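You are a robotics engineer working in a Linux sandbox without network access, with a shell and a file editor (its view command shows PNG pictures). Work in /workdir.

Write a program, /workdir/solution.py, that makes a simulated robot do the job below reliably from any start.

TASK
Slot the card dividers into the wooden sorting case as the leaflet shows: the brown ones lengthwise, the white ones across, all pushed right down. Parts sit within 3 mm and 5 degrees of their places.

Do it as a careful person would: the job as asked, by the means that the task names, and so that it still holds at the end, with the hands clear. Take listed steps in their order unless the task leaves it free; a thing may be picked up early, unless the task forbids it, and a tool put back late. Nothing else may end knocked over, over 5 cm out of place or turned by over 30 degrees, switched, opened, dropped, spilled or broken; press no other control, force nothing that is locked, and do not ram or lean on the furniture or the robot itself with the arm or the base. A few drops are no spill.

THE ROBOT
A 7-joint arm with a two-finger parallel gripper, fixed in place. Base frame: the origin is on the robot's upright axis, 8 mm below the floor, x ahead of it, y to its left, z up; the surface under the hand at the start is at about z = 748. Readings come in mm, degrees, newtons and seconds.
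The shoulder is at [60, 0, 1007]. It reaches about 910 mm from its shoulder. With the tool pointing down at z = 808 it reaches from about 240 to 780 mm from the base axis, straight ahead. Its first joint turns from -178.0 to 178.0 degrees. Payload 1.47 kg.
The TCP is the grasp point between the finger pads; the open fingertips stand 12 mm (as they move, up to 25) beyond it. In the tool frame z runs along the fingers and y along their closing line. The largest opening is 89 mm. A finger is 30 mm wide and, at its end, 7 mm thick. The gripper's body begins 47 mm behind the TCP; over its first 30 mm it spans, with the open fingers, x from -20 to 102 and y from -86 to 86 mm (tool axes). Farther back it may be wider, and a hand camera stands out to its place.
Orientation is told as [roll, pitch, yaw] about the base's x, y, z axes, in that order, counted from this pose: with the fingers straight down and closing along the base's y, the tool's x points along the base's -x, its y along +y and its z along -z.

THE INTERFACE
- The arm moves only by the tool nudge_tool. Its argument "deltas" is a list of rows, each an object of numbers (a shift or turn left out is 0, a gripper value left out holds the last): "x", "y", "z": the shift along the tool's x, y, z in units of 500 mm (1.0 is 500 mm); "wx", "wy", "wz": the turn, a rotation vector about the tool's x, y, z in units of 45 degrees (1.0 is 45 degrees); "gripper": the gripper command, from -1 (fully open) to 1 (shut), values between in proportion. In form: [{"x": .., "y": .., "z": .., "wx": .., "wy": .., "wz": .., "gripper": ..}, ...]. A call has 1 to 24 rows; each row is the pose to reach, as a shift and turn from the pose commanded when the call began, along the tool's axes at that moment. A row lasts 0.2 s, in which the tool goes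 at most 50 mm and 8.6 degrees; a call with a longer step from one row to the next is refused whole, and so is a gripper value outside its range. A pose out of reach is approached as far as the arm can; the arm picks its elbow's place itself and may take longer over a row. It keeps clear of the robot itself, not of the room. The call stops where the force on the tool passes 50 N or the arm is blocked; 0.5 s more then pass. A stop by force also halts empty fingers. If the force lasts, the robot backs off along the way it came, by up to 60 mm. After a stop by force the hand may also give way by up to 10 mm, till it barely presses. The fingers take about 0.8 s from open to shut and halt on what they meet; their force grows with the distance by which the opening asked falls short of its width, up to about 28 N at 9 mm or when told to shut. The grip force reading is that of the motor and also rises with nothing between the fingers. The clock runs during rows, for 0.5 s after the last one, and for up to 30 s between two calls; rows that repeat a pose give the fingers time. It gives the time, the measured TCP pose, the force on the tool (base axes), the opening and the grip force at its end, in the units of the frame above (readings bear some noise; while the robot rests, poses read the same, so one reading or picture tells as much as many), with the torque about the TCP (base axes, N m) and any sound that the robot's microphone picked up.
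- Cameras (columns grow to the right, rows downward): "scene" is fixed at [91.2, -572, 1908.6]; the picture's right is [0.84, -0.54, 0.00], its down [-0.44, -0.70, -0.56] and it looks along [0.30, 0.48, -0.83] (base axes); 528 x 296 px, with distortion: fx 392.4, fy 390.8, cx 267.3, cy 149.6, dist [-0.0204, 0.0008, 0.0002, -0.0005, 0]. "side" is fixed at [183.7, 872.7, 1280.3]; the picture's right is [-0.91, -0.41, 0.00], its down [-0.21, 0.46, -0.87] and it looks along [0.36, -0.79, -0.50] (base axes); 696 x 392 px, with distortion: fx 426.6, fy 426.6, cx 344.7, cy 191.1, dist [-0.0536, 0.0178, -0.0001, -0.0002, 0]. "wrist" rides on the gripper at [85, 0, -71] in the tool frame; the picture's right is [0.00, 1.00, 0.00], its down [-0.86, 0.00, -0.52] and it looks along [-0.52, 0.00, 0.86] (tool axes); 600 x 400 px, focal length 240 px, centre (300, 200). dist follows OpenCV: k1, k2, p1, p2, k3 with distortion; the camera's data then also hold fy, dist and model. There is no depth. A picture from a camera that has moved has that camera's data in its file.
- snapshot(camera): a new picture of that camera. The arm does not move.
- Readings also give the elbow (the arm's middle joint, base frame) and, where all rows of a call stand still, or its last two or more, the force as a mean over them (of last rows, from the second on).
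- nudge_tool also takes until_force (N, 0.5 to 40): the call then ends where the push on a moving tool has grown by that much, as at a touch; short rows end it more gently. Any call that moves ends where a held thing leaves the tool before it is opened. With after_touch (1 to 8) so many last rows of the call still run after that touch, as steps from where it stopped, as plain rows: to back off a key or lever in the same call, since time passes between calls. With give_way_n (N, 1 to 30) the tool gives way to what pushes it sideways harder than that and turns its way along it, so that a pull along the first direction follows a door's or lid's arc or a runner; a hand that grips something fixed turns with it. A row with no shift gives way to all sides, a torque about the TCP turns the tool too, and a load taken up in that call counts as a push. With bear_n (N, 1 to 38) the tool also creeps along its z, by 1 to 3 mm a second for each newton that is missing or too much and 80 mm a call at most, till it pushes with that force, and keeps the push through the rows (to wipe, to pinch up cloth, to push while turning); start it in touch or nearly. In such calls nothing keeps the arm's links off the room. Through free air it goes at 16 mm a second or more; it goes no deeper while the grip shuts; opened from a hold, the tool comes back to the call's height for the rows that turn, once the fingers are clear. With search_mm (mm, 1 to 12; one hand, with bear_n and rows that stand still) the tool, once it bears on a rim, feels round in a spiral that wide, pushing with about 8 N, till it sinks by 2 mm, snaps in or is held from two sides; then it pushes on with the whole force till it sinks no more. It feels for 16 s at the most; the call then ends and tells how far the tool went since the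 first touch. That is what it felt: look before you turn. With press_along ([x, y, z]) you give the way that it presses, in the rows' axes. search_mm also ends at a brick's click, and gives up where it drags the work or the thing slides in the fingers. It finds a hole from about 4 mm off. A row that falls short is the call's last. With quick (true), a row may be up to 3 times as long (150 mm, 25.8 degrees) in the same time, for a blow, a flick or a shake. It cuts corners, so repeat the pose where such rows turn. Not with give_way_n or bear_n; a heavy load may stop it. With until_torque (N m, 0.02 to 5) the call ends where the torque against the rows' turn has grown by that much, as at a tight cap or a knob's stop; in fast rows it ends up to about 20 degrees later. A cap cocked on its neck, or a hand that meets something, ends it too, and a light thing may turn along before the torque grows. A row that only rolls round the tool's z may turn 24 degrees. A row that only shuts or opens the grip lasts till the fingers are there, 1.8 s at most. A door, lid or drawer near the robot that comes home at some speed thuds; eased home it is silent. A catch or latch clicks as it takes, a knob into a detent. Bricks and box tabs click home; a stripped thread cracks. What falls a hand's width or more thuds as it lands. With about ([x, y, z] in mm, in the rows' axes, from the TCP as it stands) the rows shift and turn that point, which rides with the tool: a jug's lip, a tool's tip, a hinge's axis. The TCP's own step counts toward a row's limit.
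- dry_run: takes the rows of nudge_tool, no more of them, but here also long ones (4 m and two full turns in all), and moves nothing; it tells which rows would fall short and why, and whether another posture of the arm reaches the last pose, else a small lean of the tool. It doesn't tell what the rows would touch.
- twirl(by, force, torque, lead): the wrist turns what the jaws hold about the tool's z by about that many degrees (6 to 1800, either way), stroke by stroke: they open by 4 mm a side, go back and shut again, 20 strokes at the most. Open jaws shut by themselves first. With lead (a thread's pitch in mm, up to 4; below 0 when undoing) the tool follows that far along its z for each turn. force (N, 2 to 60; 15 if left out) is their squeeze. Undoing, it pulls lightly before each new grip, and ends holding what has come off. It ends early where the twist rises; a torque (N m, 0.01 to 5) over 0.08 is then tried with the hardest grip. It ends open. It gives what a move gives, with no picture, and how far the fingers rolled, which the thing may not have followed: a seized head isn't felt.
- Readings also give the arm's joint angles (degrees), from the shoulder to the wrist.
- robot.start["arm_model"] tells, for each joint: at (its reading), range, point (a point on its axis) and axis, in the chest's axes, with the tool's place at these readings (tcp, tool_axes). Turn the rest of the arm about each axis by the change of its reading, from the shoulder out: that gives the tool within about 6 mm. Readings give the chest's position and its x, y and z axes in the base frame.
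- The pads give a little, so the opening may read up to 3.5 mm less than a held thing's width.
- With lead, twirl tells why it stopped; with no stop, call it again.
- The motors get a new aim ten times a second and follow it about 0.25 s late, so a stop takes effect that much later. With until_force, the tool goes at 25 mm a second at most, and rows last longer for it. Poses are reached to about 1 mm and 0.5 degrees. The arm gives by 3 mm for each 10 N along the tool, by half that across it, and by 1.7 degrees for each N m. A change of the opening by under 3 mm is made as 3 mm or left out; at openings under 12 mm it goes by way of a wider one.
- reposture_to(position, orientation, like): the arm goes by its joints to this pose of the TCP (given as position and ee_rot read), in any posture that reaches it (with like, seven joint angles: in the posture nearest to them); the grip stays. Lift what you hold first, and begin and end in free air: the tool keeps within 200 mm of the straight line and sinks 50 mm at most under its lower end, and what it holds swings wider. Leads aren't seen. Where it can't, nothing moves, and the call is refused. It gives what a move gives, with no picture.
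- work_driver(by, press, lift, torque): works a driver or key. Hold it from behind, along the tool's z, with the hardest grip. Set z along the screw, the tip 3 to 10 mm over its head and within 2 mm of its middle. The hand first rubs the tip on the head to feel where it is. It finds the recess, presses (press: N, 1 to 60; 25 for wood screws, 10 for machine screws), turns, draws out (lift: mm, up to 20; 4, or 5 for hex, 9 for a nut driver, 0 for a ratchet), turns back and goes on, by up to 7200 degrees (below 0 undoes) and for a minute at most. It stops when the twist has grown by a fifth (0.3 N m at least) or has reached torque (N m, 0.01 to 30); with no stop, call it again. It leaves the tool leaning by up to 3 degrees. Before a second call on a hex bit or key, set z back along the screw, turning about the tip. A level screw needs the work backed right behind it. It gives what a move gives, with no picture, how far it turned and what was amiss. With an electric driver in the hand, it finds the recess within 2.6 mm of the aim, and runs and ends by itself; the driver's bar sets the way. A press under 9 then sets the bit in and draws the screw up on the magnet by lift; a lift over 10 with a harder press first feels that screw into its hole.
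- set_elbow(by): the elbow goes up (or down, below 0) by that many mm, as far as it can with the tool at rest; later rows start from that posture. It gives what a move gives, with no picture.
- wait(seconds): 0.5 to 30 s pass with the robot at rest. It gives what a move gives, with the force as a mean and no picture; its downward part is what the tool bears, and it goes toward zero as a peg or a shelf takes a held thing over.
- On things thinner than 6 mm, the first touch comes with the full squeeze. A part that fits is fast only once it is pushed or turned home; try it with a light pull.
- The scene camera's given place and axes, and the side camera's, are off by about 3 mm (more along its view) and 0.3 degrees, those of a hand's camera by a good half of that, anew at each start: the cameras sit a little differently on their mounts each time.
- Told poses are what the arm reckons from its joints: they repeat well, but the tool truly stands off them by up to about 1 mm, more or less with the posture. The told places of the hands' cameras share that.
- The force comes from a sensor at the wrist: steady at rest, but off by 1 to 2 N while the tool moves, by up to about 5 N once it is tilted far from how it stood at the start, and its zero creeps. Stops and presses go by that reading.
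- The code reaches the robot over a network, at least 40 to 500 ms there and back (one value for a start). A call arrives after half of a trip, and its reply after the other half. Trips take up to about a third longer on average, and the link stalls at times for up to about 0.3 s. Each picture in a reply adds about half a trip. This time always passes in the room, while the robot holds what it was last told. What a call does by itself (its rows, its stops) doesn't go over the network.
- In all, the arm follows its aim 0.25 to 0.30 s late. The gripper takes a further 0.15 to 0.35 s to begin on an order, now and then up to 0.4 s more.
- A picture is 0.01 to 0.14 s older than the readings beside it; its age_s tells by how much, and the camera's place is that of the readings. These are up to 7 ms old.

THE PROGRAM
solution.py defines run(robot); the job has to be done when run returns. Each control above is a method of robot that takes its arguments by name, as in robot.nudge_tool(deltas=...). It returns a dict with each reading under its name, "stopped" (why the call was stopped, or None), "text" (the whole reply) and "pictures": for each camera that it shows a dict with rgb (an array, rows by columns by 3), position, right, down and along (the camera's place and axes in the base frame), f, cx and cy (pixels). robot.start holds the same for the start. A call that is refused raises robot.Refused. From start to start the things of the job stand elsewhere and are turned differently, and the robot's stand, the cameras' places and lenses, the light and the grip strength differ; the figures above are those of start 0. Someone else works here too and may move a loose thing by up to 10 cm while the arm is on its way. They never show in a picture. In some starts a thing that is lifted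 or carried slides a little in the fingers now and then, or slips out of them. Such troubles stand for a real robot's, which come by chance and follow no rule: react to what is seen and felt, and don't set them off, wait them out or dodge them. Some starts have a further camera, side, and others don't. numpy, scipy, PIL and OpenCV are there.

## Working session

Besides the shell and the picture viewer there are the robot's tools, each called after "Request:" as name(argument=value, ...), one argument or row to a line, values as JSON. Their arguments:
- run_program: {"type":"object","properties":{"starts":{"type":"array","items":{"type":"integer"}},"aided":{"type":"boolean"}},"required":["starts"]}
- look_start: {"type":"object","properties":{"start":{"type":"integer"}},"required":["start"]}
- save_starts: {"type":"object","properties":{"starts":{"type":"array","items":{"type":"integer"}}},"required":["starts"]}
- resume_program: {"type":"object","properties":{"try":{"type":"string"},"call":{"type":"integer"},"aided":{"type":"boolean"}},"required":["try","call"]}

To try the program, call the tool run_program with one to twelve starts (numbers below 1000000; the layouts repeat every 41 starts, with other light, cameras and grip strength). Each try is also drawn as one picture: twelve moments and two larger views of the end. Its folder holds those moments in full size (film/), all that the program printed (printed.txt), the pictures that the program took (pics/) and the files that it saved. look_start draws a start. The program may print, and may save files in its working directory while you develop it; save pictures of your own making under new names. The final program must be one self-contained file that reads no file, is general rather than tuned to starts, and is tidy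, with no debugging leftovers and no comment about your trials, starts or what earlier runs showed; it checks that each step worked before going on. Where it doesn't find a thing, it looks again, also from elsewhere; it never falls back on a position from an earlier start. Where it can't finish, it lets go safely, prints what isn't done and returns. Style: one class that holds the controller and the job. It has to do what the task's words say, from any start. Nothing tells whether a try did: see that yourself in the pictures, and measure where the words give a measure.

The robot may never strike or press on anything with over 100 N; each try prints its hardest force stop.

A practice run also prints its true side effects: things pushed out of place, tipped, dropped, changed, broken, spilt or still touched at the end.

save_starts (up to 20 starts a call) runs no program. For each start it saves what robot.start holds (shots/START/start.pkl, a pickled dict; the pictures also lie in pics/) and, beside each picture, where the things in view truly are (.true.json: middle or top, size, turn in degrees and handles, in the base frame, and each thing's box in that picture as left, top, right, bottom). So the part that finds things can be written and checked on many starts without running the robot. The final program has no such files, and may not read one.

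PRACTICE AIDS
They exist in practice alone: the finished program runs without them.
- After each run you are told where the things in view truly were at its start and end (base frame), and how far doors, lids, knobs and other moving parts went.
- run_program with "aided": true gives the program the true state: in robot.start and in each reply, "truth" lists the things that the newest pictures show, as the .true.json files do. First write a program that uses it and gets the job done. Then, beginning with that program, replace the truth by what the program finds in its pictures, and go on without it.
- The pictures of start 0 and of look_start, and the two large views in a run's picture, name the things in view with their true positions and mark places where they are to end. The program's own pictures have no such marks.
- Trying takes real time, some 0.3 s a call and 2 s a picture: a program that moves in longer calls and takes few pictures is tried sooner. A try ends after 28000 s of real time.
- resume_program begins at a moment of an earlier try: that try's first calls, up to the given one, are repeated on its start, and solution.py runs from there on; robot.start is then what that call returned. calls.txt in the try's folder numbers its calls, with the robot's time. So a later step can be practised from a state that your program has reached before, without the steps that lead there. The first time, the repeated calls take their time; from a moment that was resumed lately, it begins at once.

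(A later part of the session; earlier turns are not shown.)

```bash
cd /workdir && python3 rep.py 031
```

```text
031_start34 low 0.81 JOLT brown rack [90 -4 0 0 0 0] | search brown rack 1 0.81 [-90 4.6 -0.2 0 0 -0.3] 0.3s | search brown rack 3 0.84 [-89.8 4.7 -0.2 0 0 -0.3] 3.1s | JOLT case [-45 58 0 0 0 -19] | held [0.2 0 -9.7 0 3.1 0] true [-0.1 -0.1 -5.6] 0 | search case 1 0.82 [61.8 -39.8 0 0 0 18.9] 0.2s | search case 3 0.86 [61.6 -40.2 0 0 0 18.8] 1.6s | JOLT brown rack [-90 -35 0 0 0 -6] | search brown rack 3 0.79 [86.1 44.4 0 0 0 6] 1.5s | b 0.86 [39 0 0] | b 0.85 [39 0 0] 10s | JOLT case [66 50 0 0 0 20] | lowered None [62, 62, 62, 62, 62, 62, 62, 62, 62] | search case 1 0.85 [-79 -24.2 0.1 0 0 -19.9] 0.3s | search case 3 0.84 [-78.8 -24.3 0.1 0 0 -19.8] 2.4s | JOLT brown rack [50 0 0 0 0 0] | held [-4 0 -6 0.2 -11.9 0.1] true [44.7 0.5 4.4] 0 | lowered 15.0 [15] | touch 18.3 | search brown rack 3 0.84 [-50.3 -0.7 0.4 0 0 -0.2] 0.4s | b 0.88 [49 59 -11] | faces 14.0 [120.4 -10.6 30 0 25 0] | JOLT case [-58 66 0 0 0 -10] | search case 1 0.86 [68.4 -54.5 -0.1 0 0 9.6] 0.4s | search case 3 0.78 [68.2 -54.5 -0.1 0 0 9.5] 2.9s | JOLT white rack [82 -28 0 0 0 17] | search white rack 1 0.83 [-71.1 50.5 0 0 0 -16.7] 0.3s | search white rack 3 0.82 [-70.8 50.5 0 0 0 -16.7] 2.9s | JOLT white rack [10 69 0 0 0 11] | search white rack 3 0.81 [-22.5 -65.4 0.2 0 0 -11.2] 1.7s | w 0.88 [39 0 0] | JOLT white rack [50 0 0 0 0 0] | search white rack 3 0.81 [-49.6 0.3 0.1 0 0 0] 1.8s | w 0.9 [39 0 0] | lowered 2.6 [3] | JOLT case [40 70 0 0 0 18] | lowered None [62, 62, 62, 62, 62, 62, 62, 62, 62] | search case 1 0.86 [-59.2 -54.3 0.1 0 0 -17.8] 0.4s | search case 3 0.83 [-59.2 -54.2 0.1 0 0 -17.8] 3.2s | END 10 leaflet 1 nofollow 0
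031_start41 low 0.28 JOLT brown rack [14 76 0 0 0 19] | search brown rack 1 0.87 [-37.5 -67.3 -0.1 0 0 -19.1] 0.3s | search brown rack 3 0.84 [-37.6 -67.3 -0.1 0 0 -19.1] 2.7s | JOLT case [-54 27 0 0 0 -14] | search case 1 0.3 [101.8 36.9 0 0 0 -76.4] 0.2s | search case 3 0.82 [150.4 7.2 0 0 0 13.2] 1.2s | lowered -0.3 [41, 0] | JOLT brown rack [-61 9 0 0 0 14] | search brown rack 3 0.77 [57.2 -23.3 0 0 0 -13.6] 1.7s | b 0.68 [39 0 -1] | JOLT case [-36 -51 0 0 0 -18] | lowered None [44, 44, 43, 44, 44, 44, 44, 43, 44] | search case 1 0.84 [17.8 59.1 0.1 0 0 18] 0.3s | held [-3.2 0 -8.5 -0.1 5 -0.1] true [0.1 0.3 -5.6] 0 | search case 3 0.82 [17.9 59.3 0 0 0 18] 2.4s | held [-1.3 0 -12.4 -0.1 5 -0.1] true [0.4 -0.1 -5.6] 5 | lowered 23.3 [23] | touch 23.1 | b 0.86 [58 0 9] | JOLT brown rack [50 0 0 0 0 0] | held [-3.3 0 -5.5 -0.2 -0.1 -0.1] true [-50 0.2 -5.8] 0 | lowered 28.1 [37, 34, 35, 31, 28] | touch 19.8 | search brown rack 3 0.83 [-49.9 0.2 0.2 0 0 0] 0.8s | b 0.87 [62 0 11] | JOLT case [40 8 0 0 0 -16] | search case 1 0.79 [-37.5 -19 0.2 0 -0.1 16.1] 0.4s | search case 3 0.8 [-36.8 -19 0.3 0 -0.1 16.1] 2.5s | lowered 1.6 [2] | JOLT white rack [-68 72 0 0 0 -15] | search white rack 1 0.28 [36.6 -26.1 0.3 0 0 13.9] 0.3s | search white rack 3 0.86 [84.2 -52.4 0 0 0 15] 2.4s | JOLT white rack [95 16 0 0 0 -16] | search white rack 3 0.82 [-86.5 -42.2 0.3 0 0 16.1] 1.7s | w 0.87 [39 0 0] | w 0.88 [39 0 0] | JOLT white rack [50 0 0 0 0 0] | search white rack 3 0.81 [-50 0.3 0.2 0 0 0] 1.8s | w 0.88 [39 0 0] | lowered 25.7 [26] | JOLT case [52 16 0 0 0 -14] | lowered None [57, 56, 61, 57, 61, 56, 62, 56, 62] | search case 1 0.83 [-43.9 -24.8 0.4 0.1 0 14.8] 0.4s | search case 3 0.82 [-44 -24.8 0.5 0.1 0 14.9] 3.3s | END 10 leaflet 1 nofollow 0
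031_start42 low 0.78 JOLT brown rack [38 33 0 0 0 -14] | search brown rack 1 0.83 [-29.1 -40.3 -0.1 0 0 13.8] 0.3s | search brown rack 3 0.82 [-29 -40.3 -0.2 0 0 13.8] 3.0s | JOLT case [31 36 0 0 0 15] | search case 1 0.84 [-39.7 -27.8 0 0 0 -15] 0.2s | search case 3 0.85 [-40 -27 0.2 0 0 -15.3] 1.4s | JOLT brown rack [-73 -46 0 0 0 15] | search brown rack 3 0.8 [82.7 24.6 0.2 0 0 -15.3] 1.7s | b 0.86 [39 0 0] | b 0.86 [39 0 0] 10s | JOLT case [-56 -7 0 0 0 18] | lowered None [44, 44, 42, 42, 42, 42, 40, 40, 40] | search case 1 0.78 [55 -10.8 0.2 0 0 -18.2] 0.3s | held [-0.4 0 -8 0 3.8 0.1] true [0.8 -0.2 -4.9] 3 | held [-0.4 0 -8 0 3.8 0.1] true [0.6 -0.3 -5.6] 3 | held [-0.4 0 -8 0 3.8 0.1] true [-0.1 -0.4 -5.2] 3 | search case 3 0.82 [55 -10.4 0.1 0 0 -18.1] 2.1s | lowered -1.9 [-2] | JOLT brown rack [50 0 0 0 0 0] | held [0.1 0 -5.8 0.1 1.8 0.1] true [50.3 -0.8 -5.7] 0 | lowered 16.0 [16] | touch 19.4 | search brown rack 3 0.89 [-49.7 -0.6 0.2 -0.1 0 -0.1] 0.5s | b 0.88 [63 0 -11] | JOINTS [70 19 -41 114 16 53 -26] | JOLT case [13 79 0 0 0 15] | search case 1 0.78 [-33.4 -71.9 0.2 0 0 -15] 0.4s | search case 3 0.81 [-33.4 -72.1 0.3 0 0 -15.1] 2.8s | lowered 1.9 [2] | JOLT white rack [44 -17 0 0 0 16] | search white rack 1 0.84 [-38.6 28.2 0.2 0 0 -15.9] 0.3s | search white rack 3 0.85 [-38.2 28.1 0.1 0 0 -15.9] 2.7s | JOLT white rack [-77 36 0 0 0 7] | search white rack 3 0.82 [71.9 -45.4 0.3 0 0 -7.2] 1.8s | w 0.89 [39 0 0] | w 0.91 [39 0 0] | JOLT white rack [50 0 0 0 0 0] | search white rack 3 0.81 [-49.4 0.3 0.1 0 0 0] 1.7s | w 0.91 [39 0 0] | lowered 3.0 [3] | JOLT case [19 54 0 0 0 -18] | lowered None [62, 57, 61, 62, 62, 48, 56, 63, 62] | search case 1 0.83 [-1.4 -59.5 0.1 0 0 17] 0.4s | search case 3 0.81 [-1.7 -59.6 0.4 0 -0.1 16.9] 3.0s | lowered 2.2 [2] |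 held [0 0 -9.6 0 3 0] true [0.3 0 -5.5] 0 | END 10 leaflet 1 nofollow 0
```

```bash
cd /workdir && cat build.sh && wc p1_geom.py p2_job.py p3_dev.py && cat p1_geom.py
```

```text
#!/bin/bash
cd /workdir; if [ "$1" = final ]; then cat p1_geom.py p2_job.py > solution.py; else cat p1_geom.py p2_job.py p3_dev.py $1 > solution.py; fi; python3 -c "import solution"
  662  4382 33133 p1_geom.py
  657  3994 36075 p2_job.py
   79   305  5005 p3_dev.py
 1398  8681 74213 total
"""Slots the card dividers into the sorting case: four brown ones lengthwise, then six white ones across.

Things are found by fitting the edges of their known shapes to the pictures. Lengths are in mm, and a
pose is a 4 x 4 matrix in the base frame.
"""
from functools import cache
from itertools import islice, permutations, product
from types import SimpleNamespace

import cv2
import numpy as np
from scipy import fft, ndimage
from scipy.spatial.transform import Rotation

X, Y, Z = np.eye(3)

# The parts. A card's frame sits at its middle, with x along it, y through it and z up.
CARD_HEIGHT, CARD_THICKNESS = 62.0, 3.0
CASE_INSIDE, CASE_WALL, CASE_FLOOR, CASE_RIM = (140.0, 100.0), 6.3, 6.0, 50.0
PLATE_TOP, BLOCK_TOP = 8.0, 28.0
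LEAFLET_CORNERS = np.array([(0, -210, 0), (0, 210, 0), (135, 210, 265), (135, -210, 265)], float)
BROWN_PLACES = (60.0, 20.0, -20.0, -60.0)
WHITE_PLACES = (-100.0, -60.0, -20.0, 20.0, 60.0, 100.0)


# ---------------------------------------------------------------- poses

def unit(v):
    return v / np.maximum(np.linalg.norm(v, axis=-1, keepdims=True), 1e-9)


def length_of(lines):
    return np.linalg.norm(lines[..., 1, :] - lines[..., 0, :], axis=-1)


def pose_of(position=(0, 0, 0), roll=0.0, pitch=0.0, yaw=0.0):
    pose = np.eye(4)
    pose[:3, :3] = Rotation.from_euler("xyz", [roll, pitch, yaw], degrees=True).as_matrix()
    pose[:3, 3] = position
    return pose


def shifted(pose, by):
    moved = pose.copy()
    moved[:3, 3] += by
    return moved


def twisted(pose, twist):
    """The pose after a shift and a turn (radians) along its own axes."""
    step = np.eye(4)
    step[:3, :3] = Rotation.from_rotvec(twist[3:]).as_matrix()
    step[:3, 3] = twist[:3]
    return pose @ step


def twist_between(first, second):
    step = np.linalg.inv(first) @ second
    return np.r_[step[:3, 3], Rotation.from_matrix(step[:3, :3]).as_rotvec()]


def to_base(pose, points):
    return np.asarray(points, float) @ pose[:3, :3].T + pose[:3, 3]


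def to_local(pose, points):
    return (np.asarray(points, float) - pose[:3, 3]) @ pose[:3, :3]


def heading(v):
    return np.degrees(np.arctan2(v[1], v[0]))


def nearest(angle, to, period=360.0):
    return to + (angle - to + period / 2) % period - period / 2


def same_way_round(pose, other):
    """The pose, or its half turn about its z, whichever lies nearer to the other."""
    return pose if pose[:3, 0] @ other[:3, 0] >= 0 else pose @ pose_of(yaw=180)


def best_of(trials):
    """The (score, pose) trial with the highest score."""
    return max(trials, key=lambda trial: trial[0], default=(0.0, None))


def spread(x, y, z, roll, pitch, yaw):
    """How far a pose may be off along and about its own axes, given in mm and degrees."""
    return np.r_[x, y, z, np.radians([roll, pitch, yaw])]


# ---------------------------------------------------------------- shapes

def prism_edges(outline, y0, y1):
    """Edges (their ends and their two faces' normals) of a counter-clockwise (x, z) outline drawn out along y."""
    corners = [np.array([x, 0.0, z]) for x, z in outline]
    normals = [unit(np.cross(Y, b - a)) for a, b in zip(corners, corners[1:] + corners[:1])]
    edges = []
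    for i, a in enumerate(corners):
        b = corners[(i + 1) % len(corners)]
        edges.append((a + y0 * Y, b + y0 * Y, normals[i], -Y))
        edges.append((a + y1 * Y, b + y1 * Y, normals[i], Y))
        edges.append((a + y0 * Y, a + y1 * Y, normals[i - 1], normals[i]))
    return edges


def box_edges(low, high):
    return prism_edges([(low[0], low[2]), (high[0], low[2]), (high[0], high[2]), (low[0], high[2])], low[1], high[1])


def make_shape(boxes, edges, piece=14.0):
    """Boxes stand for the solid; the edges are cut into short pieces to be sought in pictures."""
    pieces = []
    for a, b, first, second in edges:
        count = int(np.ceil(np.linalg.norm(b - a) / piece))
        pieces += [(a + (b - a) * (k + 0.5) / count, (b - a) / count / 2, first, second) for k in range(count)]
    middle, half, first, second = (np.array(column, float) for column in zip(*pieces))
    return SimpleNamespace(boxes=np.sort(np.array(boxes, float), axis=1), middle=middle, half=half,
                           first=first, second=second)


def joined(parts):
    """One shape out of (shape, pose) parts that stand square to each other."""
    def points(field):
        return np.concatenate([to_base(pose, getattr(shape, field)) for shape, pose in parts])

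    def vectors(field):
        return np.concatenate([getattr(shape, field) @ pose[:3, :3].T for shape, pose in parts])

    return SimpleNamespace(boxes=np.sort(points("boxes"), axis=1), middle=points("middle"), half=vectors("half"),
                           first=vectors("first"), second=vectors("second"))


def body_at(shape, pose, **more):
    return SimpleNamespace(shape=shape, pose=pose, **more)


def card_shape(length, slots, slot_width, slots_up, piece):
    end, top, side, s = length / 2, CARD_HEIGHT / 2, CARD_THICKNESS / 2, slot_width / 2
    outline = [(-end, 3 - top), (2 - end, -top), (end - 2, -top), (end, 3 - top), (end, top - 4), (end - 3, top)]
    for x in sorted(slots, reverse=True):
        outline += [(x + s + 3, top), (x + s, top - 4), (x + s, -0.5), (x - s, -0.5), (x - s, top - 4),
                    (x - s - 3, top)]
    outline += [(3 - end, top), (-end, top - 4)]
    up = 1 if slots_up else -1
    outline = [(x, up * z) for x, z in outline][::up]
    cuts = [-end - s, *sorted(slots), end + s]
    boxes = [((-end, -side, -up * top), (end, side, -up * 0.5))]
    boxes += [((a + s, -side, 0), (b - s, side, up * top)) for a, b in zip(cuts, cuts[1:])]
    return make_shape(boxes, prism_edges(outline, -side, side), piece)


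def footing(hx, hy):
    """A box under a thing that stands on the table, so that nothing is planned to pass beneath it."""
    return (-hx, -hy, -30), (hx, hy, CASE_FLOOR)


def rack_shape(half, block_x, places):
    boxes = [((-half[0], -half[1], 0), (half[0], half[1], PLATE_TOP))]
    for x, y, (a, b) in product((-block_x, block_x), places, ((-8.1, -2.2), (2.2, 8.1))):
        boxes.append(((x - 12, y + a, PLATE_TOP), (x + 12, y + b, BLOCK_TOP)))
    return make_shape(boxes + [footing(*half)], [edge for box in boxes for edge in box_edges(*box)])


def case_shape():
    ix, iy = CASE_INSIDE
    hx, hy = ix + CASE_WALL, iy + CASE_WALL
    boxes = [footing(hx, hy)]
    edges = box_edges((-hx, -hy, 0), (hx, hy, CASE_RIM))
    for s in (-1, 1):
        boxes += [((s * ix, -hy, 0), (s * hx, hy, CASE_RIM)), ((-hx, s * iy, 0), (hx, s * hy, CASE_RIM))]
        for z in (CASE_RIM, CASE_FLOOR):
            edges.append((np.array([s * ix, -iy, z]), np.array([s * ix, iy, z]), Z, -s * X))
            edges.append((np.array([-ix, s * iy, z]), np.array([ix, s * iy, z]), Z, -s * Y))
    rib = make_shape([((2.2, -4, CASE_FLOOR), (7.2, 4, 42.5)), ((5.2, -4, CASE_FLOOR), (7.2, 4, 48))],
                     prism_edges([(2.2, CASE_FLOOR), (7.2, CASE_FLOOR), (7.2, 48), (5.2, 48), (2.2, 42.5)], -4, 4))
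    guides = [(rib, pose_of((s * (ix - 4), y, 0), yaw=yaw)) for s, y, yaw in product((-1, 1), BROWN_PLACES, (90, -90))]
    return joined([(make_shape(boxes, edges), np.eye(4))] + guides)


def leaflet_shape():
    """A board that leans back along x from its foot, with all the room under it counted as solid."""
    lean, half, top = LEAFLET_CORNERS[2]
    boxes = [((lean * k / 24 - 1, -half, -40), (lean + 60, half, top * (k - 1) / 24)) for k in range(2, 25)]
    return make_shape(boxes, [(a, b, -X, Z) for a, b in zip(LEAFLET_CORNERS, np.roll(LEAFLET_CORNERS, 1, 0))])


def rectangle(hx, hy):
    return [((-hx, s * hy), (hx, s * hy)) for s in (-1, 1)] + [((s * hx, -hy), (s * hx, hy)) for s in (-1, 1)]


def card_points(shape):
    """Points all over a card's middle plane, slots left out."""
    low, high = shape.boxes.transpose(1, 0, 2)
    end, _, top = high.max(0) - CARD_THICKNESS / 2
    points = np.array(list(product(np.linspace(-end, end, 111), [0], np.linspace(-top, top, 21))))[:, None]
    return points[((points >= low) & (points <= high)).all(2).any(1), 0]


def card_kind(name, length, slots, slot_width, plate, block_x, pitch, seats):
    """A sort of card, with its rack, its berths in that rack and its seats in the case in the leaflet's order."""
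    places = (np.arange(len(seats)) - (len(seats) - 1) / 2) * pitch
    shape, fine_shape = (card_shape(length, slots, slot_width, name == "brown", piece) for piece in (14.0, 2.0))
    return SimpleNamespace(
        name=name, length=length, slots=slots, seats=seats, shape=shape, fine_shape=fine_shape,
        points=card_points(shape), offsets=sorted((x for x in range(-150, 150, 10) if abs(x) < length / 2 - 5), key=abs),
        rack_shape=rack_shape(plate, block_x, places), rack_lines={PLATE_TOP / 2: rectangle(*plate)},
        rack_handles=[pose_of((x, y, BLOCK_TOP - 12)) for x, y in product((-block_x, block_x), places)],
        pitch=pitch, berths=[pose_of((0, y, PLATE_TOP + CARD_HEIGHT / 2)) for y in places])


SEAT_HEIGHT = CASE_FLOOR + CARD_HEIGHT / 2
BROWN = card_kind("brown", 278.0, WHITE_PLACES, 3.8, (149.7, 84.7), 80.0, 40.0,
                  [pose_of((0, y, SEAT_HEIGHT)) for y in BROWN_PLACES])
WHITE = card_kind("white", 197.0, BROWN_PLACES, 4.4, (109.7, 119.7), 40.0, 38.0,
                  [pose_of((x, 0, SEAT_HEIGHT), yaw=90) for x in WHITE_PLACES])
CASE_SHAPE = case_shape()
TABLE_SHAPE = SimpleNamespace(boxes=np.array([[(-2000.0, -2000, -500), (2000, 2000, 0)]]))
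CASE_LINES = {CASE_RIM: rectangle(CASE_INSIDE[0] + 5, CASE_INSIDE[1] + 5)}
CASE_HANDLES = [pose_of((x, s * (CASE_INSIDE[1] + CASE_WALL / 2), CASE_RIM - 12)) for x in (0, -80, 80) for s in (-1, 1)]


def make_holder(name, bare, bare_lines, handles, pitch, cards):
    """The case or a rack, as one body with the (kind, place) cards that stand in it."""
    holder = body_at(bare, None, name=name, bare=bare, bare_lines=bare_lines, handles=handles, pitch=pitch, aside=0 * X)
    return stocked(holder, cards)


def stocked(holder, cards):
    holder.cards = cards
    holder.shape = joined([(holder.bare, np.eye(4))] + [(kind.shape, place) for kind, place in cards])
    holder.lines = dict(holder.bare_lines)
    for kind, place in cards:
        ends = to_base(place, np.outer((-0.5, 0.5), kind.length * X))
        holder.lines.setdefault(place[2, 3] + CARD_HEIGHT / 2, []).append(ends[:, :2])
    return holder


def free_places(holder, places):
    return [place for place in places if all(place is not taken for _, taken in holder.cards)]


def clearances(points, bodies, limit=8.0):
    """How near each point comes to the bodies, up to a limit; below 0 where it lies inside."""
    room = np.full(len(points), limit)
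    for body in bodies:
        local, (low, high) = to_local(body.pose, points), body.shape.boxes.transpose(1, 0, 2)
        close = np.flatnonzero(((local > low.min(0) - limit) & (local < high.max(0) + limit)).all(1))
        if len(close):
            local = local[close, None]
            near = ((low < local.max(0) + limit) & (high > local.min(0) - limit)).all(1)
            gaps = np.maximum(low[near] - local, local - high[near]).max(2)
            room[close] = np.minimum(room[close], gaps.min(1, initial=limit))
    return room


def inside_hull(points, spot):
    """How far the spot lies inside the outline round the points, seen from above."""
    if len(points) < 3:
        return -np.inf
    return cv2.pointPolygonTest(cv2.convexHull(np.float32(points[:, :2])), spot[:2].tolist(), True)


# ---------------------------------------------------------------- the hand
# Its frame sits at the TCP, with y along the closing line, z up the fingers and the camera towards -x.

def fingertip(gap):
    """How far the fingertips stand beyond the TCP at this opening; the fingers swing on 55 mm links."""
    return np.sqrt(55.0 ** 2 - (gap / 2 - 9.0) ** 2) - 30.3


def finger_pieces(gap):
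    """The fingers as convex pieces: an outline in the hand's (y, z) and the span along its x."""
    pad, tip = gap / 2, -fingertip(gap)
    knee_y = np.interp(gap, (0, 14, 30, 62, 89), (53, 60, 67, 80, 88))
    knee_z = np.interp(gap, (0, 14, 30, 62, 89), (42, 43, 47, 59, 72))
    pieces = [([(pad, tip), (pad + 7, tip), (pad + 7, tip + 10), (pad, tip + 10)], 16),
              ([(pad, tip + 10), (pad + 14, tip + 10), (pad + 14, tip + 42), (pad, tip + 42)], 16),
              ([(pad + 2, tip + 42), (pad + 15, tip + 42), (pad + 30, tip + 58), (pad + 6, 52)], 16),
              ([(pad + 15, tip + 52), (knee_y, knee_z), (knee_y - 6, knee_z + 14), (pad + 15, tip + 66)], 10)]
    return [([(s * y, z) for y, z in outline], (-width, width)) for s in (-1, 1) for outline, width in pieces]


PALM_PIECES = [([(-53, 49), (53, 49), (53, 100), (-53, 100)], (-30, 30)),
               ([(-50, 100), (50, 100), (45, 300), (-45, 300)], (-42, 42)),
               ([(-16, 68), (16, 68), (16, 105), (-16, 105)], (-113, -72))]


@cache
def hand_points(gap):
    """Points all over the hand at this opening, too close together for a card to pass between them."""
    points = []
    for outline, (front, back) in finger_pieces(gap) + PALM_PIECES:
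        spacing = 4 if min(z for _, z in outline) < 100 else 10
        rim = np.concatenate([np.linspace(a, b, int(np.linalg.norm(b - a) / spacing) + 1, endpoint=False)
                              for a, b in zip(np.array(outline), np.roll(outline, -1, 0))])
        points += [np.insert(rim, 0, x, axis=1) for x in np.linspace(front, back, (back - front) // spacing + 1)]
    return np.concatenate(points)


# ---------------------------------------------------------------- pictures

def make_view(picture):
    pose = np.eye(4)
    pose[:3, :3] = Rotation.from_matrix(np.array([picture[k] for k in ("right", "down", "along")]).T).as_matrix()
    pose[:3, 3] = picture["position"]
    rgb = np.asarray(picture["rgb"], np.float32)
    free = np.zeros(rgb.shape[:2], np.uint8)
    free[3:-3, 3:-3] = 1
    return SimpleNamespace(rgb=rgb, free=free, told=pose, pose=pose, dist=picture.get("dist"),
                           focal=np.array([picture["f"], picture.get("fy", picture["f"])], float),
                           centre=np.array([picture["cx"], picture["cy"]], float) - 0.5)


def project(view, points):
    local = to_local(view.pose, points)
    flat = np.clip(local[..., :2] / np.maximum(local[..., 2:], 1e-3), -20, 20)
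    if view.dist is not None:
        r2 = np.minimum((flat ** 2).sum(-1, keepdims=True), 2.0)
        flat = flat * (1 + view.dist[0] * r2 + view.dist[1] * r2 ** 2)
    return flat * view.focal + view.centre


def sample(image, pixels, how=cv2.INTER_LINEAR):
    """The image's values at any array of pixels; 0 outside it."""
< truncated lines 334-400 >
...rn SimpleNamespace(points=points, half=half, gain=gain, weight=weight, strength=strength, place=place)


def leverage(probe, pose):
    """Pixels that each piece moves across its edge for a twist of the body along the pose's axes."""
    gain = probe.gain @ pose[:3, :3]
    return np.hstack([gain, np.cross(to_local(pose, probe.points), gain)])


def best_steps(probe, width):
    """For each piece the offset of the colour step that suits it best, and how well it suits."""
    merit = probe.strength * np.exp(-0.5 * (probe.place / width) ** 2)
    pick = (np.arange(len(merit)), merit.argmax(1))
    return probe.place[pick], merit[pick]


def support(views, body, scene, worth=lambda view, pose: 1.0):
    """The share of the body's visible edges that the pictures bear out; lengthwise and other edges count alike."""
    found, total = np.zeros(2), np.zeros(2)
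    for view in views:
        probe = probe_edges(view, body, scene, 3)
        if probe:
            lengthwise = np.abs(unit(probe.half) @ body.pose[:3, 0]) > 0.9
            weight = probe.weight * worth(view, body.pose)
            found += np.bincount(lengthwise, weight * best_steps(probe, 0.9)[1], 2)
            total += np.bincount(lengthwise, weight, 2)
    overall = found.sum() / (total.sum() + 2)
    return np.sqrt(np.prod((found + 3 * overall) / (total + 3)))


def snap_to_edges(views, body, scene, span, count=9):
    """Moves the body to the best pose on a grid that reaches span either way."""
    axes = [np.linspace(-s, s, count) if s else [0.0] for s in span]
    twists = np.array(list(product(*axes)))
    score = np.zeros(len(twists))
    for view in views:
        probe = probe_edges(view, body, scene, 22)
        if probe is None:
            continue
        lever = leverage(probe, body.pose)
        width = np.clip(0.8 * np.linalg.norm(lever * span, axis=1) / (count - 1), 0.7, 3)
        offsets = np.arange(-22, 22.1, 0.5)
        strongest = np.argsort(-probe.strength, axis=1)[:, :12]
        place, strength = (np.take_along_axis(a, strongest, 1)[..., None] for a in (probe.place, probe.strength))
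        table = (strength * np.exp(-0.5 * ((offsets - place) / width[:, None, None]) ** 2)).max(1)
        table[:, [0, -1]] = table.mean(1, keepdims=True)
        column = np.clip(np.rint(2 * lever @ twists.T + 44), 0, 88).astype(int)
        score += probe.weight @ np.take_along_axis(table, column, 1)
    nearness = 1 - 0.03 * ((twists / np.where(span > 0, span, 1)) ** 2).sum(1)
    body.pose = twisted(body.pose, twists[((score + 1e-6) * nearness).argmax()])


def refine(views, body, scene, doubt, prior=None, widths=(1.6, 1.1, 0.8, 0.7)):
    """Fits the body's pose to the edges nearby, held to the prior pose by doubt. Gives the support."""
    prior = body.pose if prior is None else prior
    for width in widths:
        normal = np.diag(doubt ** -2.0)
        pull = normal @ twist_between(body.pose, prior)
        for view in views:
            probe = probe_edges(view, body, scene, 4)
            if probe:
                offset, merit = best_steps(probe, width)
                lever = leverage(probe, body.pose)
                weighted = lever.T * probe.weight * merit / 0.5 ** 2
                normal, pull = normal + weighted @ lever, pull + weighted @ offset
        body.pose = twisted(body.pose, np.linalg.solve(normal, pull))
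    return support(views, body, scene)


def fit_mount(views, bodies):
    """Fits the hand camera's seat on its mount together with the poses of level bodies seen from several sides."""
    mount, slack = np.eye(4), []
    for view in views:
        alone = body_at(bodies[0].shape, bodies[0].pose)
        snap_to_edges([view], alone, [], spread(8, 8, 10, 0, 0, 0), 13)
        if refine([view], alone, [], spread(5, 5, 5, 0.3, 0.3, 1)) > 0.6:
            view.pose = bodies[0].pose @ np.linalg.inv(alone.pose) @ view.pose
        slack.append(np.linalg.inv(view.told) @ view.pose)
    doubt = np.concatenate([spread(1.5, 1.5, 2, 0.2, 0.2, 0.2)]
                           + [spread(0.25, 0.25, 0.25, 0.05, 0.05, 0.05)] * len(views)
                           + [spread(50, 50, 50, 0.001, 0.001, 10)] * len(bodies))
    for width in (1.2, 1.5, 1.2, 1, 0.8, 0.7):
        normal = np.diag(doubt ** -2.0)
        pull = normal @ np.concatenate([twist_between(pose, np.eye(4)) for pose in [mount] + slack]
                                       + [np.zeros(6)] * len(bodies))
        for (v, view), (b, body) in product(enumerate(views, 1), enumerate(bodies, 1 + len(views))):
            probe = probe_edges(view, body, bodies, 4)
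            if probe:
                offset, merit = best_steps(probe, width)
                lever = np.zeros((len(offset), len(normal)))
                lever[:, :6] = lever[:, 6 * v:6 * v + 6] = -leverage(probe, view.pose)
                lever[:, 6 * b:6 * b + 6] = leverage(probe, body.pose)
                weighted = lever.T * probe.weight * merit / 0.7 ** 2
                normal, pull = normal + weighted @ lever, pull + weighted @ offset
        steps = iter(np.linalg.solve(normal, pull).reshape(-1, 6))
        mount = twisted(mount, next(steps))
        slack = [twisted(pose, next(steps)) for pose in slack]
        for body in bodies:
            body.pose = twisted(body.pose, next(steps))
        for view, pose in zip(views, slack):
            view.pose = view.told @ mount @ pose
    for view in views:
        view.pose = view.told @ mount
    return mount


def edge_field(rgb, faint):
    """The ways in which a picture's colours step, as complex numbers of doubled angle and of size up to 1."""
    image = cv2.GaussianBlur(np.log(rgb + 15), (0, 0), 0.7)
    slope = cv2.Scharr(image, cv2.CV_32F, 1, 0) / 32 + 1j * cv2.Scharr(image, cv2.CV_32F, 0, 1) / 32
    return (slope ** 2).sum(2) / ((np.abs(slope) ** 2).sum(2) + faint ** 2)


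def line_field(view, corner, z, cells, cell):
    """Edge directions (as doubled angles) that the view shows on a square of the level plane at z."""
    ticks = (np.arange(2 * cells) - 0.5) * cell / 2
    plane = np.stack([*np.meshgrid(corner[0] + ticks, corner[1] + ticks), np.full((2 * cells,) * 2, z)], -1)
    pixels = project(view, plane)
    field = edge_field(sample(view.rgb, pixels), 0.07)
    field *= cv2.erode(sample(view.free, pixels, cv2.INTER_NEAREST), np.ones((3, 3), np.uint8))
    return ndimage.gaussian_filter(field.reshape(cells, 2, cells, 2).mean((1, 3)), 0.6)


def outline_matches(view, lines, table, around, reach, count):
    """Poses on the table, within reach of a place, at which level lines {height: lines} best suit the view."""
    cell = 4.0
    cells = fft.next_fast_len(int(2 * (reach + 190) / cell))
    corner = np.asarray(around[:2]) - cells * cell / 2
    spectra = {z: fft.fft2(line_field(view, corner, table + z, cells, cell)) for z in lines}
    best, best_yaw = np.zeros((cells, cells)), np.zeros((cells, cells))
    for yaw in range(0, 180, 3):
        total = 0
        for z, segments in lines.items():
            stamp = np.zeros((cells, cells), np.complex64)
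            for a, b in segments:
                a, b = (complex(*end) * np.exp(1j * np.radians(yaw)) / cell for end in (a, b))
                spots = np.linspace(a, b, int(abs(b - a)))
                where = np.rint([spots.imag, spots.real]).astype(int)
                np.add.at(stamp, tuple(where), -((b - a) / abs(b - a)) ** 2)
            total = total + spectra[z] * np.conj(fft.fft2(stamp))
        score = fft.ifft2(total).real
        best_yaw[score > best] = yaw
        best = np.maximum(best, score)
    rows, columns = np.nonzero((best == ndimage.maximum_filter(best, 7)) & (best > 0.4 * best.max()))
    found = [pose_of((*(corner + cell * np.array([c, r])), table), yaw=best_yaw[r, c])
             for r, c in sorted(zip(rows, columns), key=lambda spot: -best[spot])]
    return [pose for pose in found if np.linalg.norm(pose[:2, 3] - around[:2]) < reach][:count]


def doubled(lines):
    """The directions of picture lines as doubled angles, which are the same from either end."""
    x, y = np.moveaxis(unit(lines[..., 1, :] - lines[..., 0, :]), -1, 0)
    return np.stack([x * x - y * y, 2 * x * y], -1)


def line_map(view, lines, thickness):
    """A picture of the lines' directions."""
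    image = np.zeros(view.free.shape + (2,), np.float32)
    for (a, b), direction in zip(np.rint(lines).astype(int).tolist(), doubled(lines).tolist()):
        cv2.line(image, a, b, direction, thickness)
    return cv2.GaussianBlur(image, (0, 0), 1.2)


def agreement(image, lines, count=1):
    """How well each picture line runs along those of a line map, from 0 to 1."""
    shares = ((np.arange(count) + 0.5) / count)[:, None]
    pixels = lines[..., :1, :] * (1 - shares) + lines[..., 1:, :] * shares
    found, direction = sample(image, pixels, cv2.INTER_NEAREST), doubled(lines)[..., None, :]
    return np.maximum(8 * (found * direction).sum(-1) - 7 * np.linalg.norm(found, axis=-1), 0).mean(-1)


def straight_lines(view):
    """The view's straight edges, the longest last."""
    logs = np.log(view.rgb + 12)
    channels = (75 * (logs.mean(2) - 2.4), 128 + 90 * cv2.GaussianBlur(logs[..., 0] - logs[..., 2], (0, 0), 0.8))
    detector = cv2.createLineSegmentDetector()
    found = [detector.detect(np.clip(channel, 0, 255).astype(np.uint8))[0] for channel in channels]
    lines = np.concatenate([np.zeros((1, 2, 2))] + [part.reshape(-1, 2, 2) for part in found if part is not None])
    lines = lines[sample(view.free, lines.mean(1), cv2.INTER_NEAREST) > 0]
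    return lines[length_of(lines).argsort()]


def unexplained_map(view, scene):
    """A line map of all the view's edges, with those that the scene accounts for made faint."""
    field = -edge_field(view.rgb, 0.03) * view.free
    image = cv2.GaussianBlur(np.dstack([field.real, field.imag]), (0, 0), 0.8)
    points, half = map(np.concatenate, zip(*(visible_edges(view, body, scene) for body in scene)))
    known = project(view, np.stack([points - half, points + half], 1))
    known = line_map(view, known[length_of(known).argsort()], 4)
    return image * (1 - 0.7 * np.clip((known * unit(image)).sum(2, keepdims=True), 0, 1) ** 4)


def find_leaflet(view, behind, outward):
    """A list with the leaflet, which stands somewhere behind a place on the table; empty where it doesn't show."""
    image = line_map(view, straight_lines(view), 5)
    outline = np.stack([LEAFLET_CORNERS, np.roll(LEAFLET_CORNERS, 1, 0)], 1)
    shifts = np.array(list(product(range(120, 460, 8), range(-280, 280, 8), [0])))
    trials = []
    for yaw in outward + np.arange(-45, 45, 2):
        frame = pose_of(behind, yaw=yaw)
        scores = np.sqrt(agreement(image, project(view, to_base(frame, outline + shifts[:, None, None])), 8)).sum(1)
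        trials.append((scores.max(), frame @ pose_of(shifts[scores.argmax()])))
    leaflet = body_at(leaflet_shape(), best_of(trials)[1])
    return [leaflet] if refine([view], leaflet, [], spread(9, 9, 5, 0.5, 0.5, 3), widths=(3, 2, 1)) > 0.55 else []


def lines_in_space(views, lines):
    """Every stretch in space that a long line of one view and a long line of another could both show."""
    def rays(view, ends):
        ends = ends[length_of(ends) > 22]
        return np.insert((ends - view.centre) / view.focal, 2, 1, axis=-1) @ view.pose[:3, :3].T

    found = []
    for (view, ends), (other, other_ends) in permutations(zip(views, lines), 2):
        sights, eye = rays(view, ends), view.pose[:3, 3]
        planes, own_planes = (unit(np.cross(r[:, 0], r[:, 1])) for r in (rays(other, other_ends), sights))
        depth = (planes @ (other.pose[:3, 3] - eye) / (sights @ planes.T + 1e-9)).transpose(0, 2, 1)
        sound = (depth > 0).all(2) & (np.abs(own_planes @ planes.T) < 0.985)
        found.append((eye + depth[..., None] * sights[:, None])[sound])
    return np.concatenate(found)


def face_shown(view, pose):
    """From 0 where a card at this pose is seen edge-on, like any mere line, to 1 where its face shows well."""
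    sight = unit(view.pose[:3, 3] - pose[..., :3, 3])
    return np.clip(6 * np.abs((sight * pose[..., :3, 1]).sum(-1)) - 0.4, 0, 1)


def card_on_edge(views, maps, kind, edge, table):
    """The score and pose of the card that suits the line maps best among all with this stretch on a long edge."""
    def merit(lines, count):
        return sum(face_shown(view, planes)[:, None] * agreement(image, project(view, lines), count)
                   for view, image in zip(views, maps))

    along, half = unit(edge[1] - edge[0]), round(kind.length / 4)
    frame = pose_of(edge.mean(0), pitch=-np.degrees(np.arcsin(along[2])), yaw=heading(along))
    planes = np.array([frame @ pose_of(roll=roll) for roll in range(0, 360, 5)])
    planes = planes[edge[:, 2].min() + CARD_HEIGHT * planes[:, 2, 2] > table - 5]
    reach = 2 * half - int(length_of(edge) / 4) + 4
    spots = edge.mean(0) + 2 * np.arange(-reach, reach + 1)[:, None] * along
    near, middle, far = (spots + z * planes[:, None, :3, 2] for z in (0, CARD_HEIGHT / 2, CARD_HEIGHT))
    sides = sum(merit(np.stack([row, row + along], -2), 1) for row in (near[:1], far))
    halves = np.array([merit(np.stack([middle, row], -2), 4) for row in (near, far)])
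    halves -= ndimage.uniform_filter1d(halves, 20)
    centres = np.arange(half, len(spots) - half)
    walls = np.add.outer(kind.slots, (-2, 2)).ravel().astype(int) // 2
    ends = sum(halves)[:, centres[:, None] + (-half, half)].sum(2)
    scores = np.array([ends + row[:, centres[:, None] + walls].sum(2) for row in halves])
    scores *= ndimage.uniform_filter1d(sides, 2 * half)[:, centres]
    slots_far, plane, centre = np.unravel_index(scores.argmax(), scores.shape)
    pose = planes[plane] @ pose_of(roll=0 if slots_far == (kind is BROWN) else 180)
    pose[:3, 3] = middle[plane, centres[centre]]
    return scores.max(), pose


def card_guesses(views, kind, scene, table, count=60):
    """Poses, in any attitude on or near the bodies of the scene, at which a card would explain further edges."""
    maps = [unexplained_map(view, scene) for view in views]
    edges = lines_in_space(views, [straight_lines(view) for view in views])
    edges = edges[(np.abs(edges[..., 2] - table - 65) < 69).all(1) & (length_of(edges) < kind.length + 10)
                  & (np.abs(edges[:, 1, 2] - edges[:, 0, 2]) < 0.6 * length_of(edges))]
    edges = edges[clearances(edges.mean(1), scene, 120.0) < 120]
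    shares = sum(agreement(image, project(view, edges), 12) for view, image in zip(views, maps))
    edges = edges[np.argsort(-shares ** 4 * length_of(edges))]
    guesses = []
    while len(edges) and len(guesses) < count:
        guesses.append(card_on_edge(views, maps, kind, edges[0], table))
        a, b = edges[0]
        edges = edges[np.linalg.norm(np.cross(edges - a, unit(b - a)), axis=2).max(1) > 5]
    return [pose for _, pose in sorted(guesses, key=lambda guess: -guess[0])[:10]]
```

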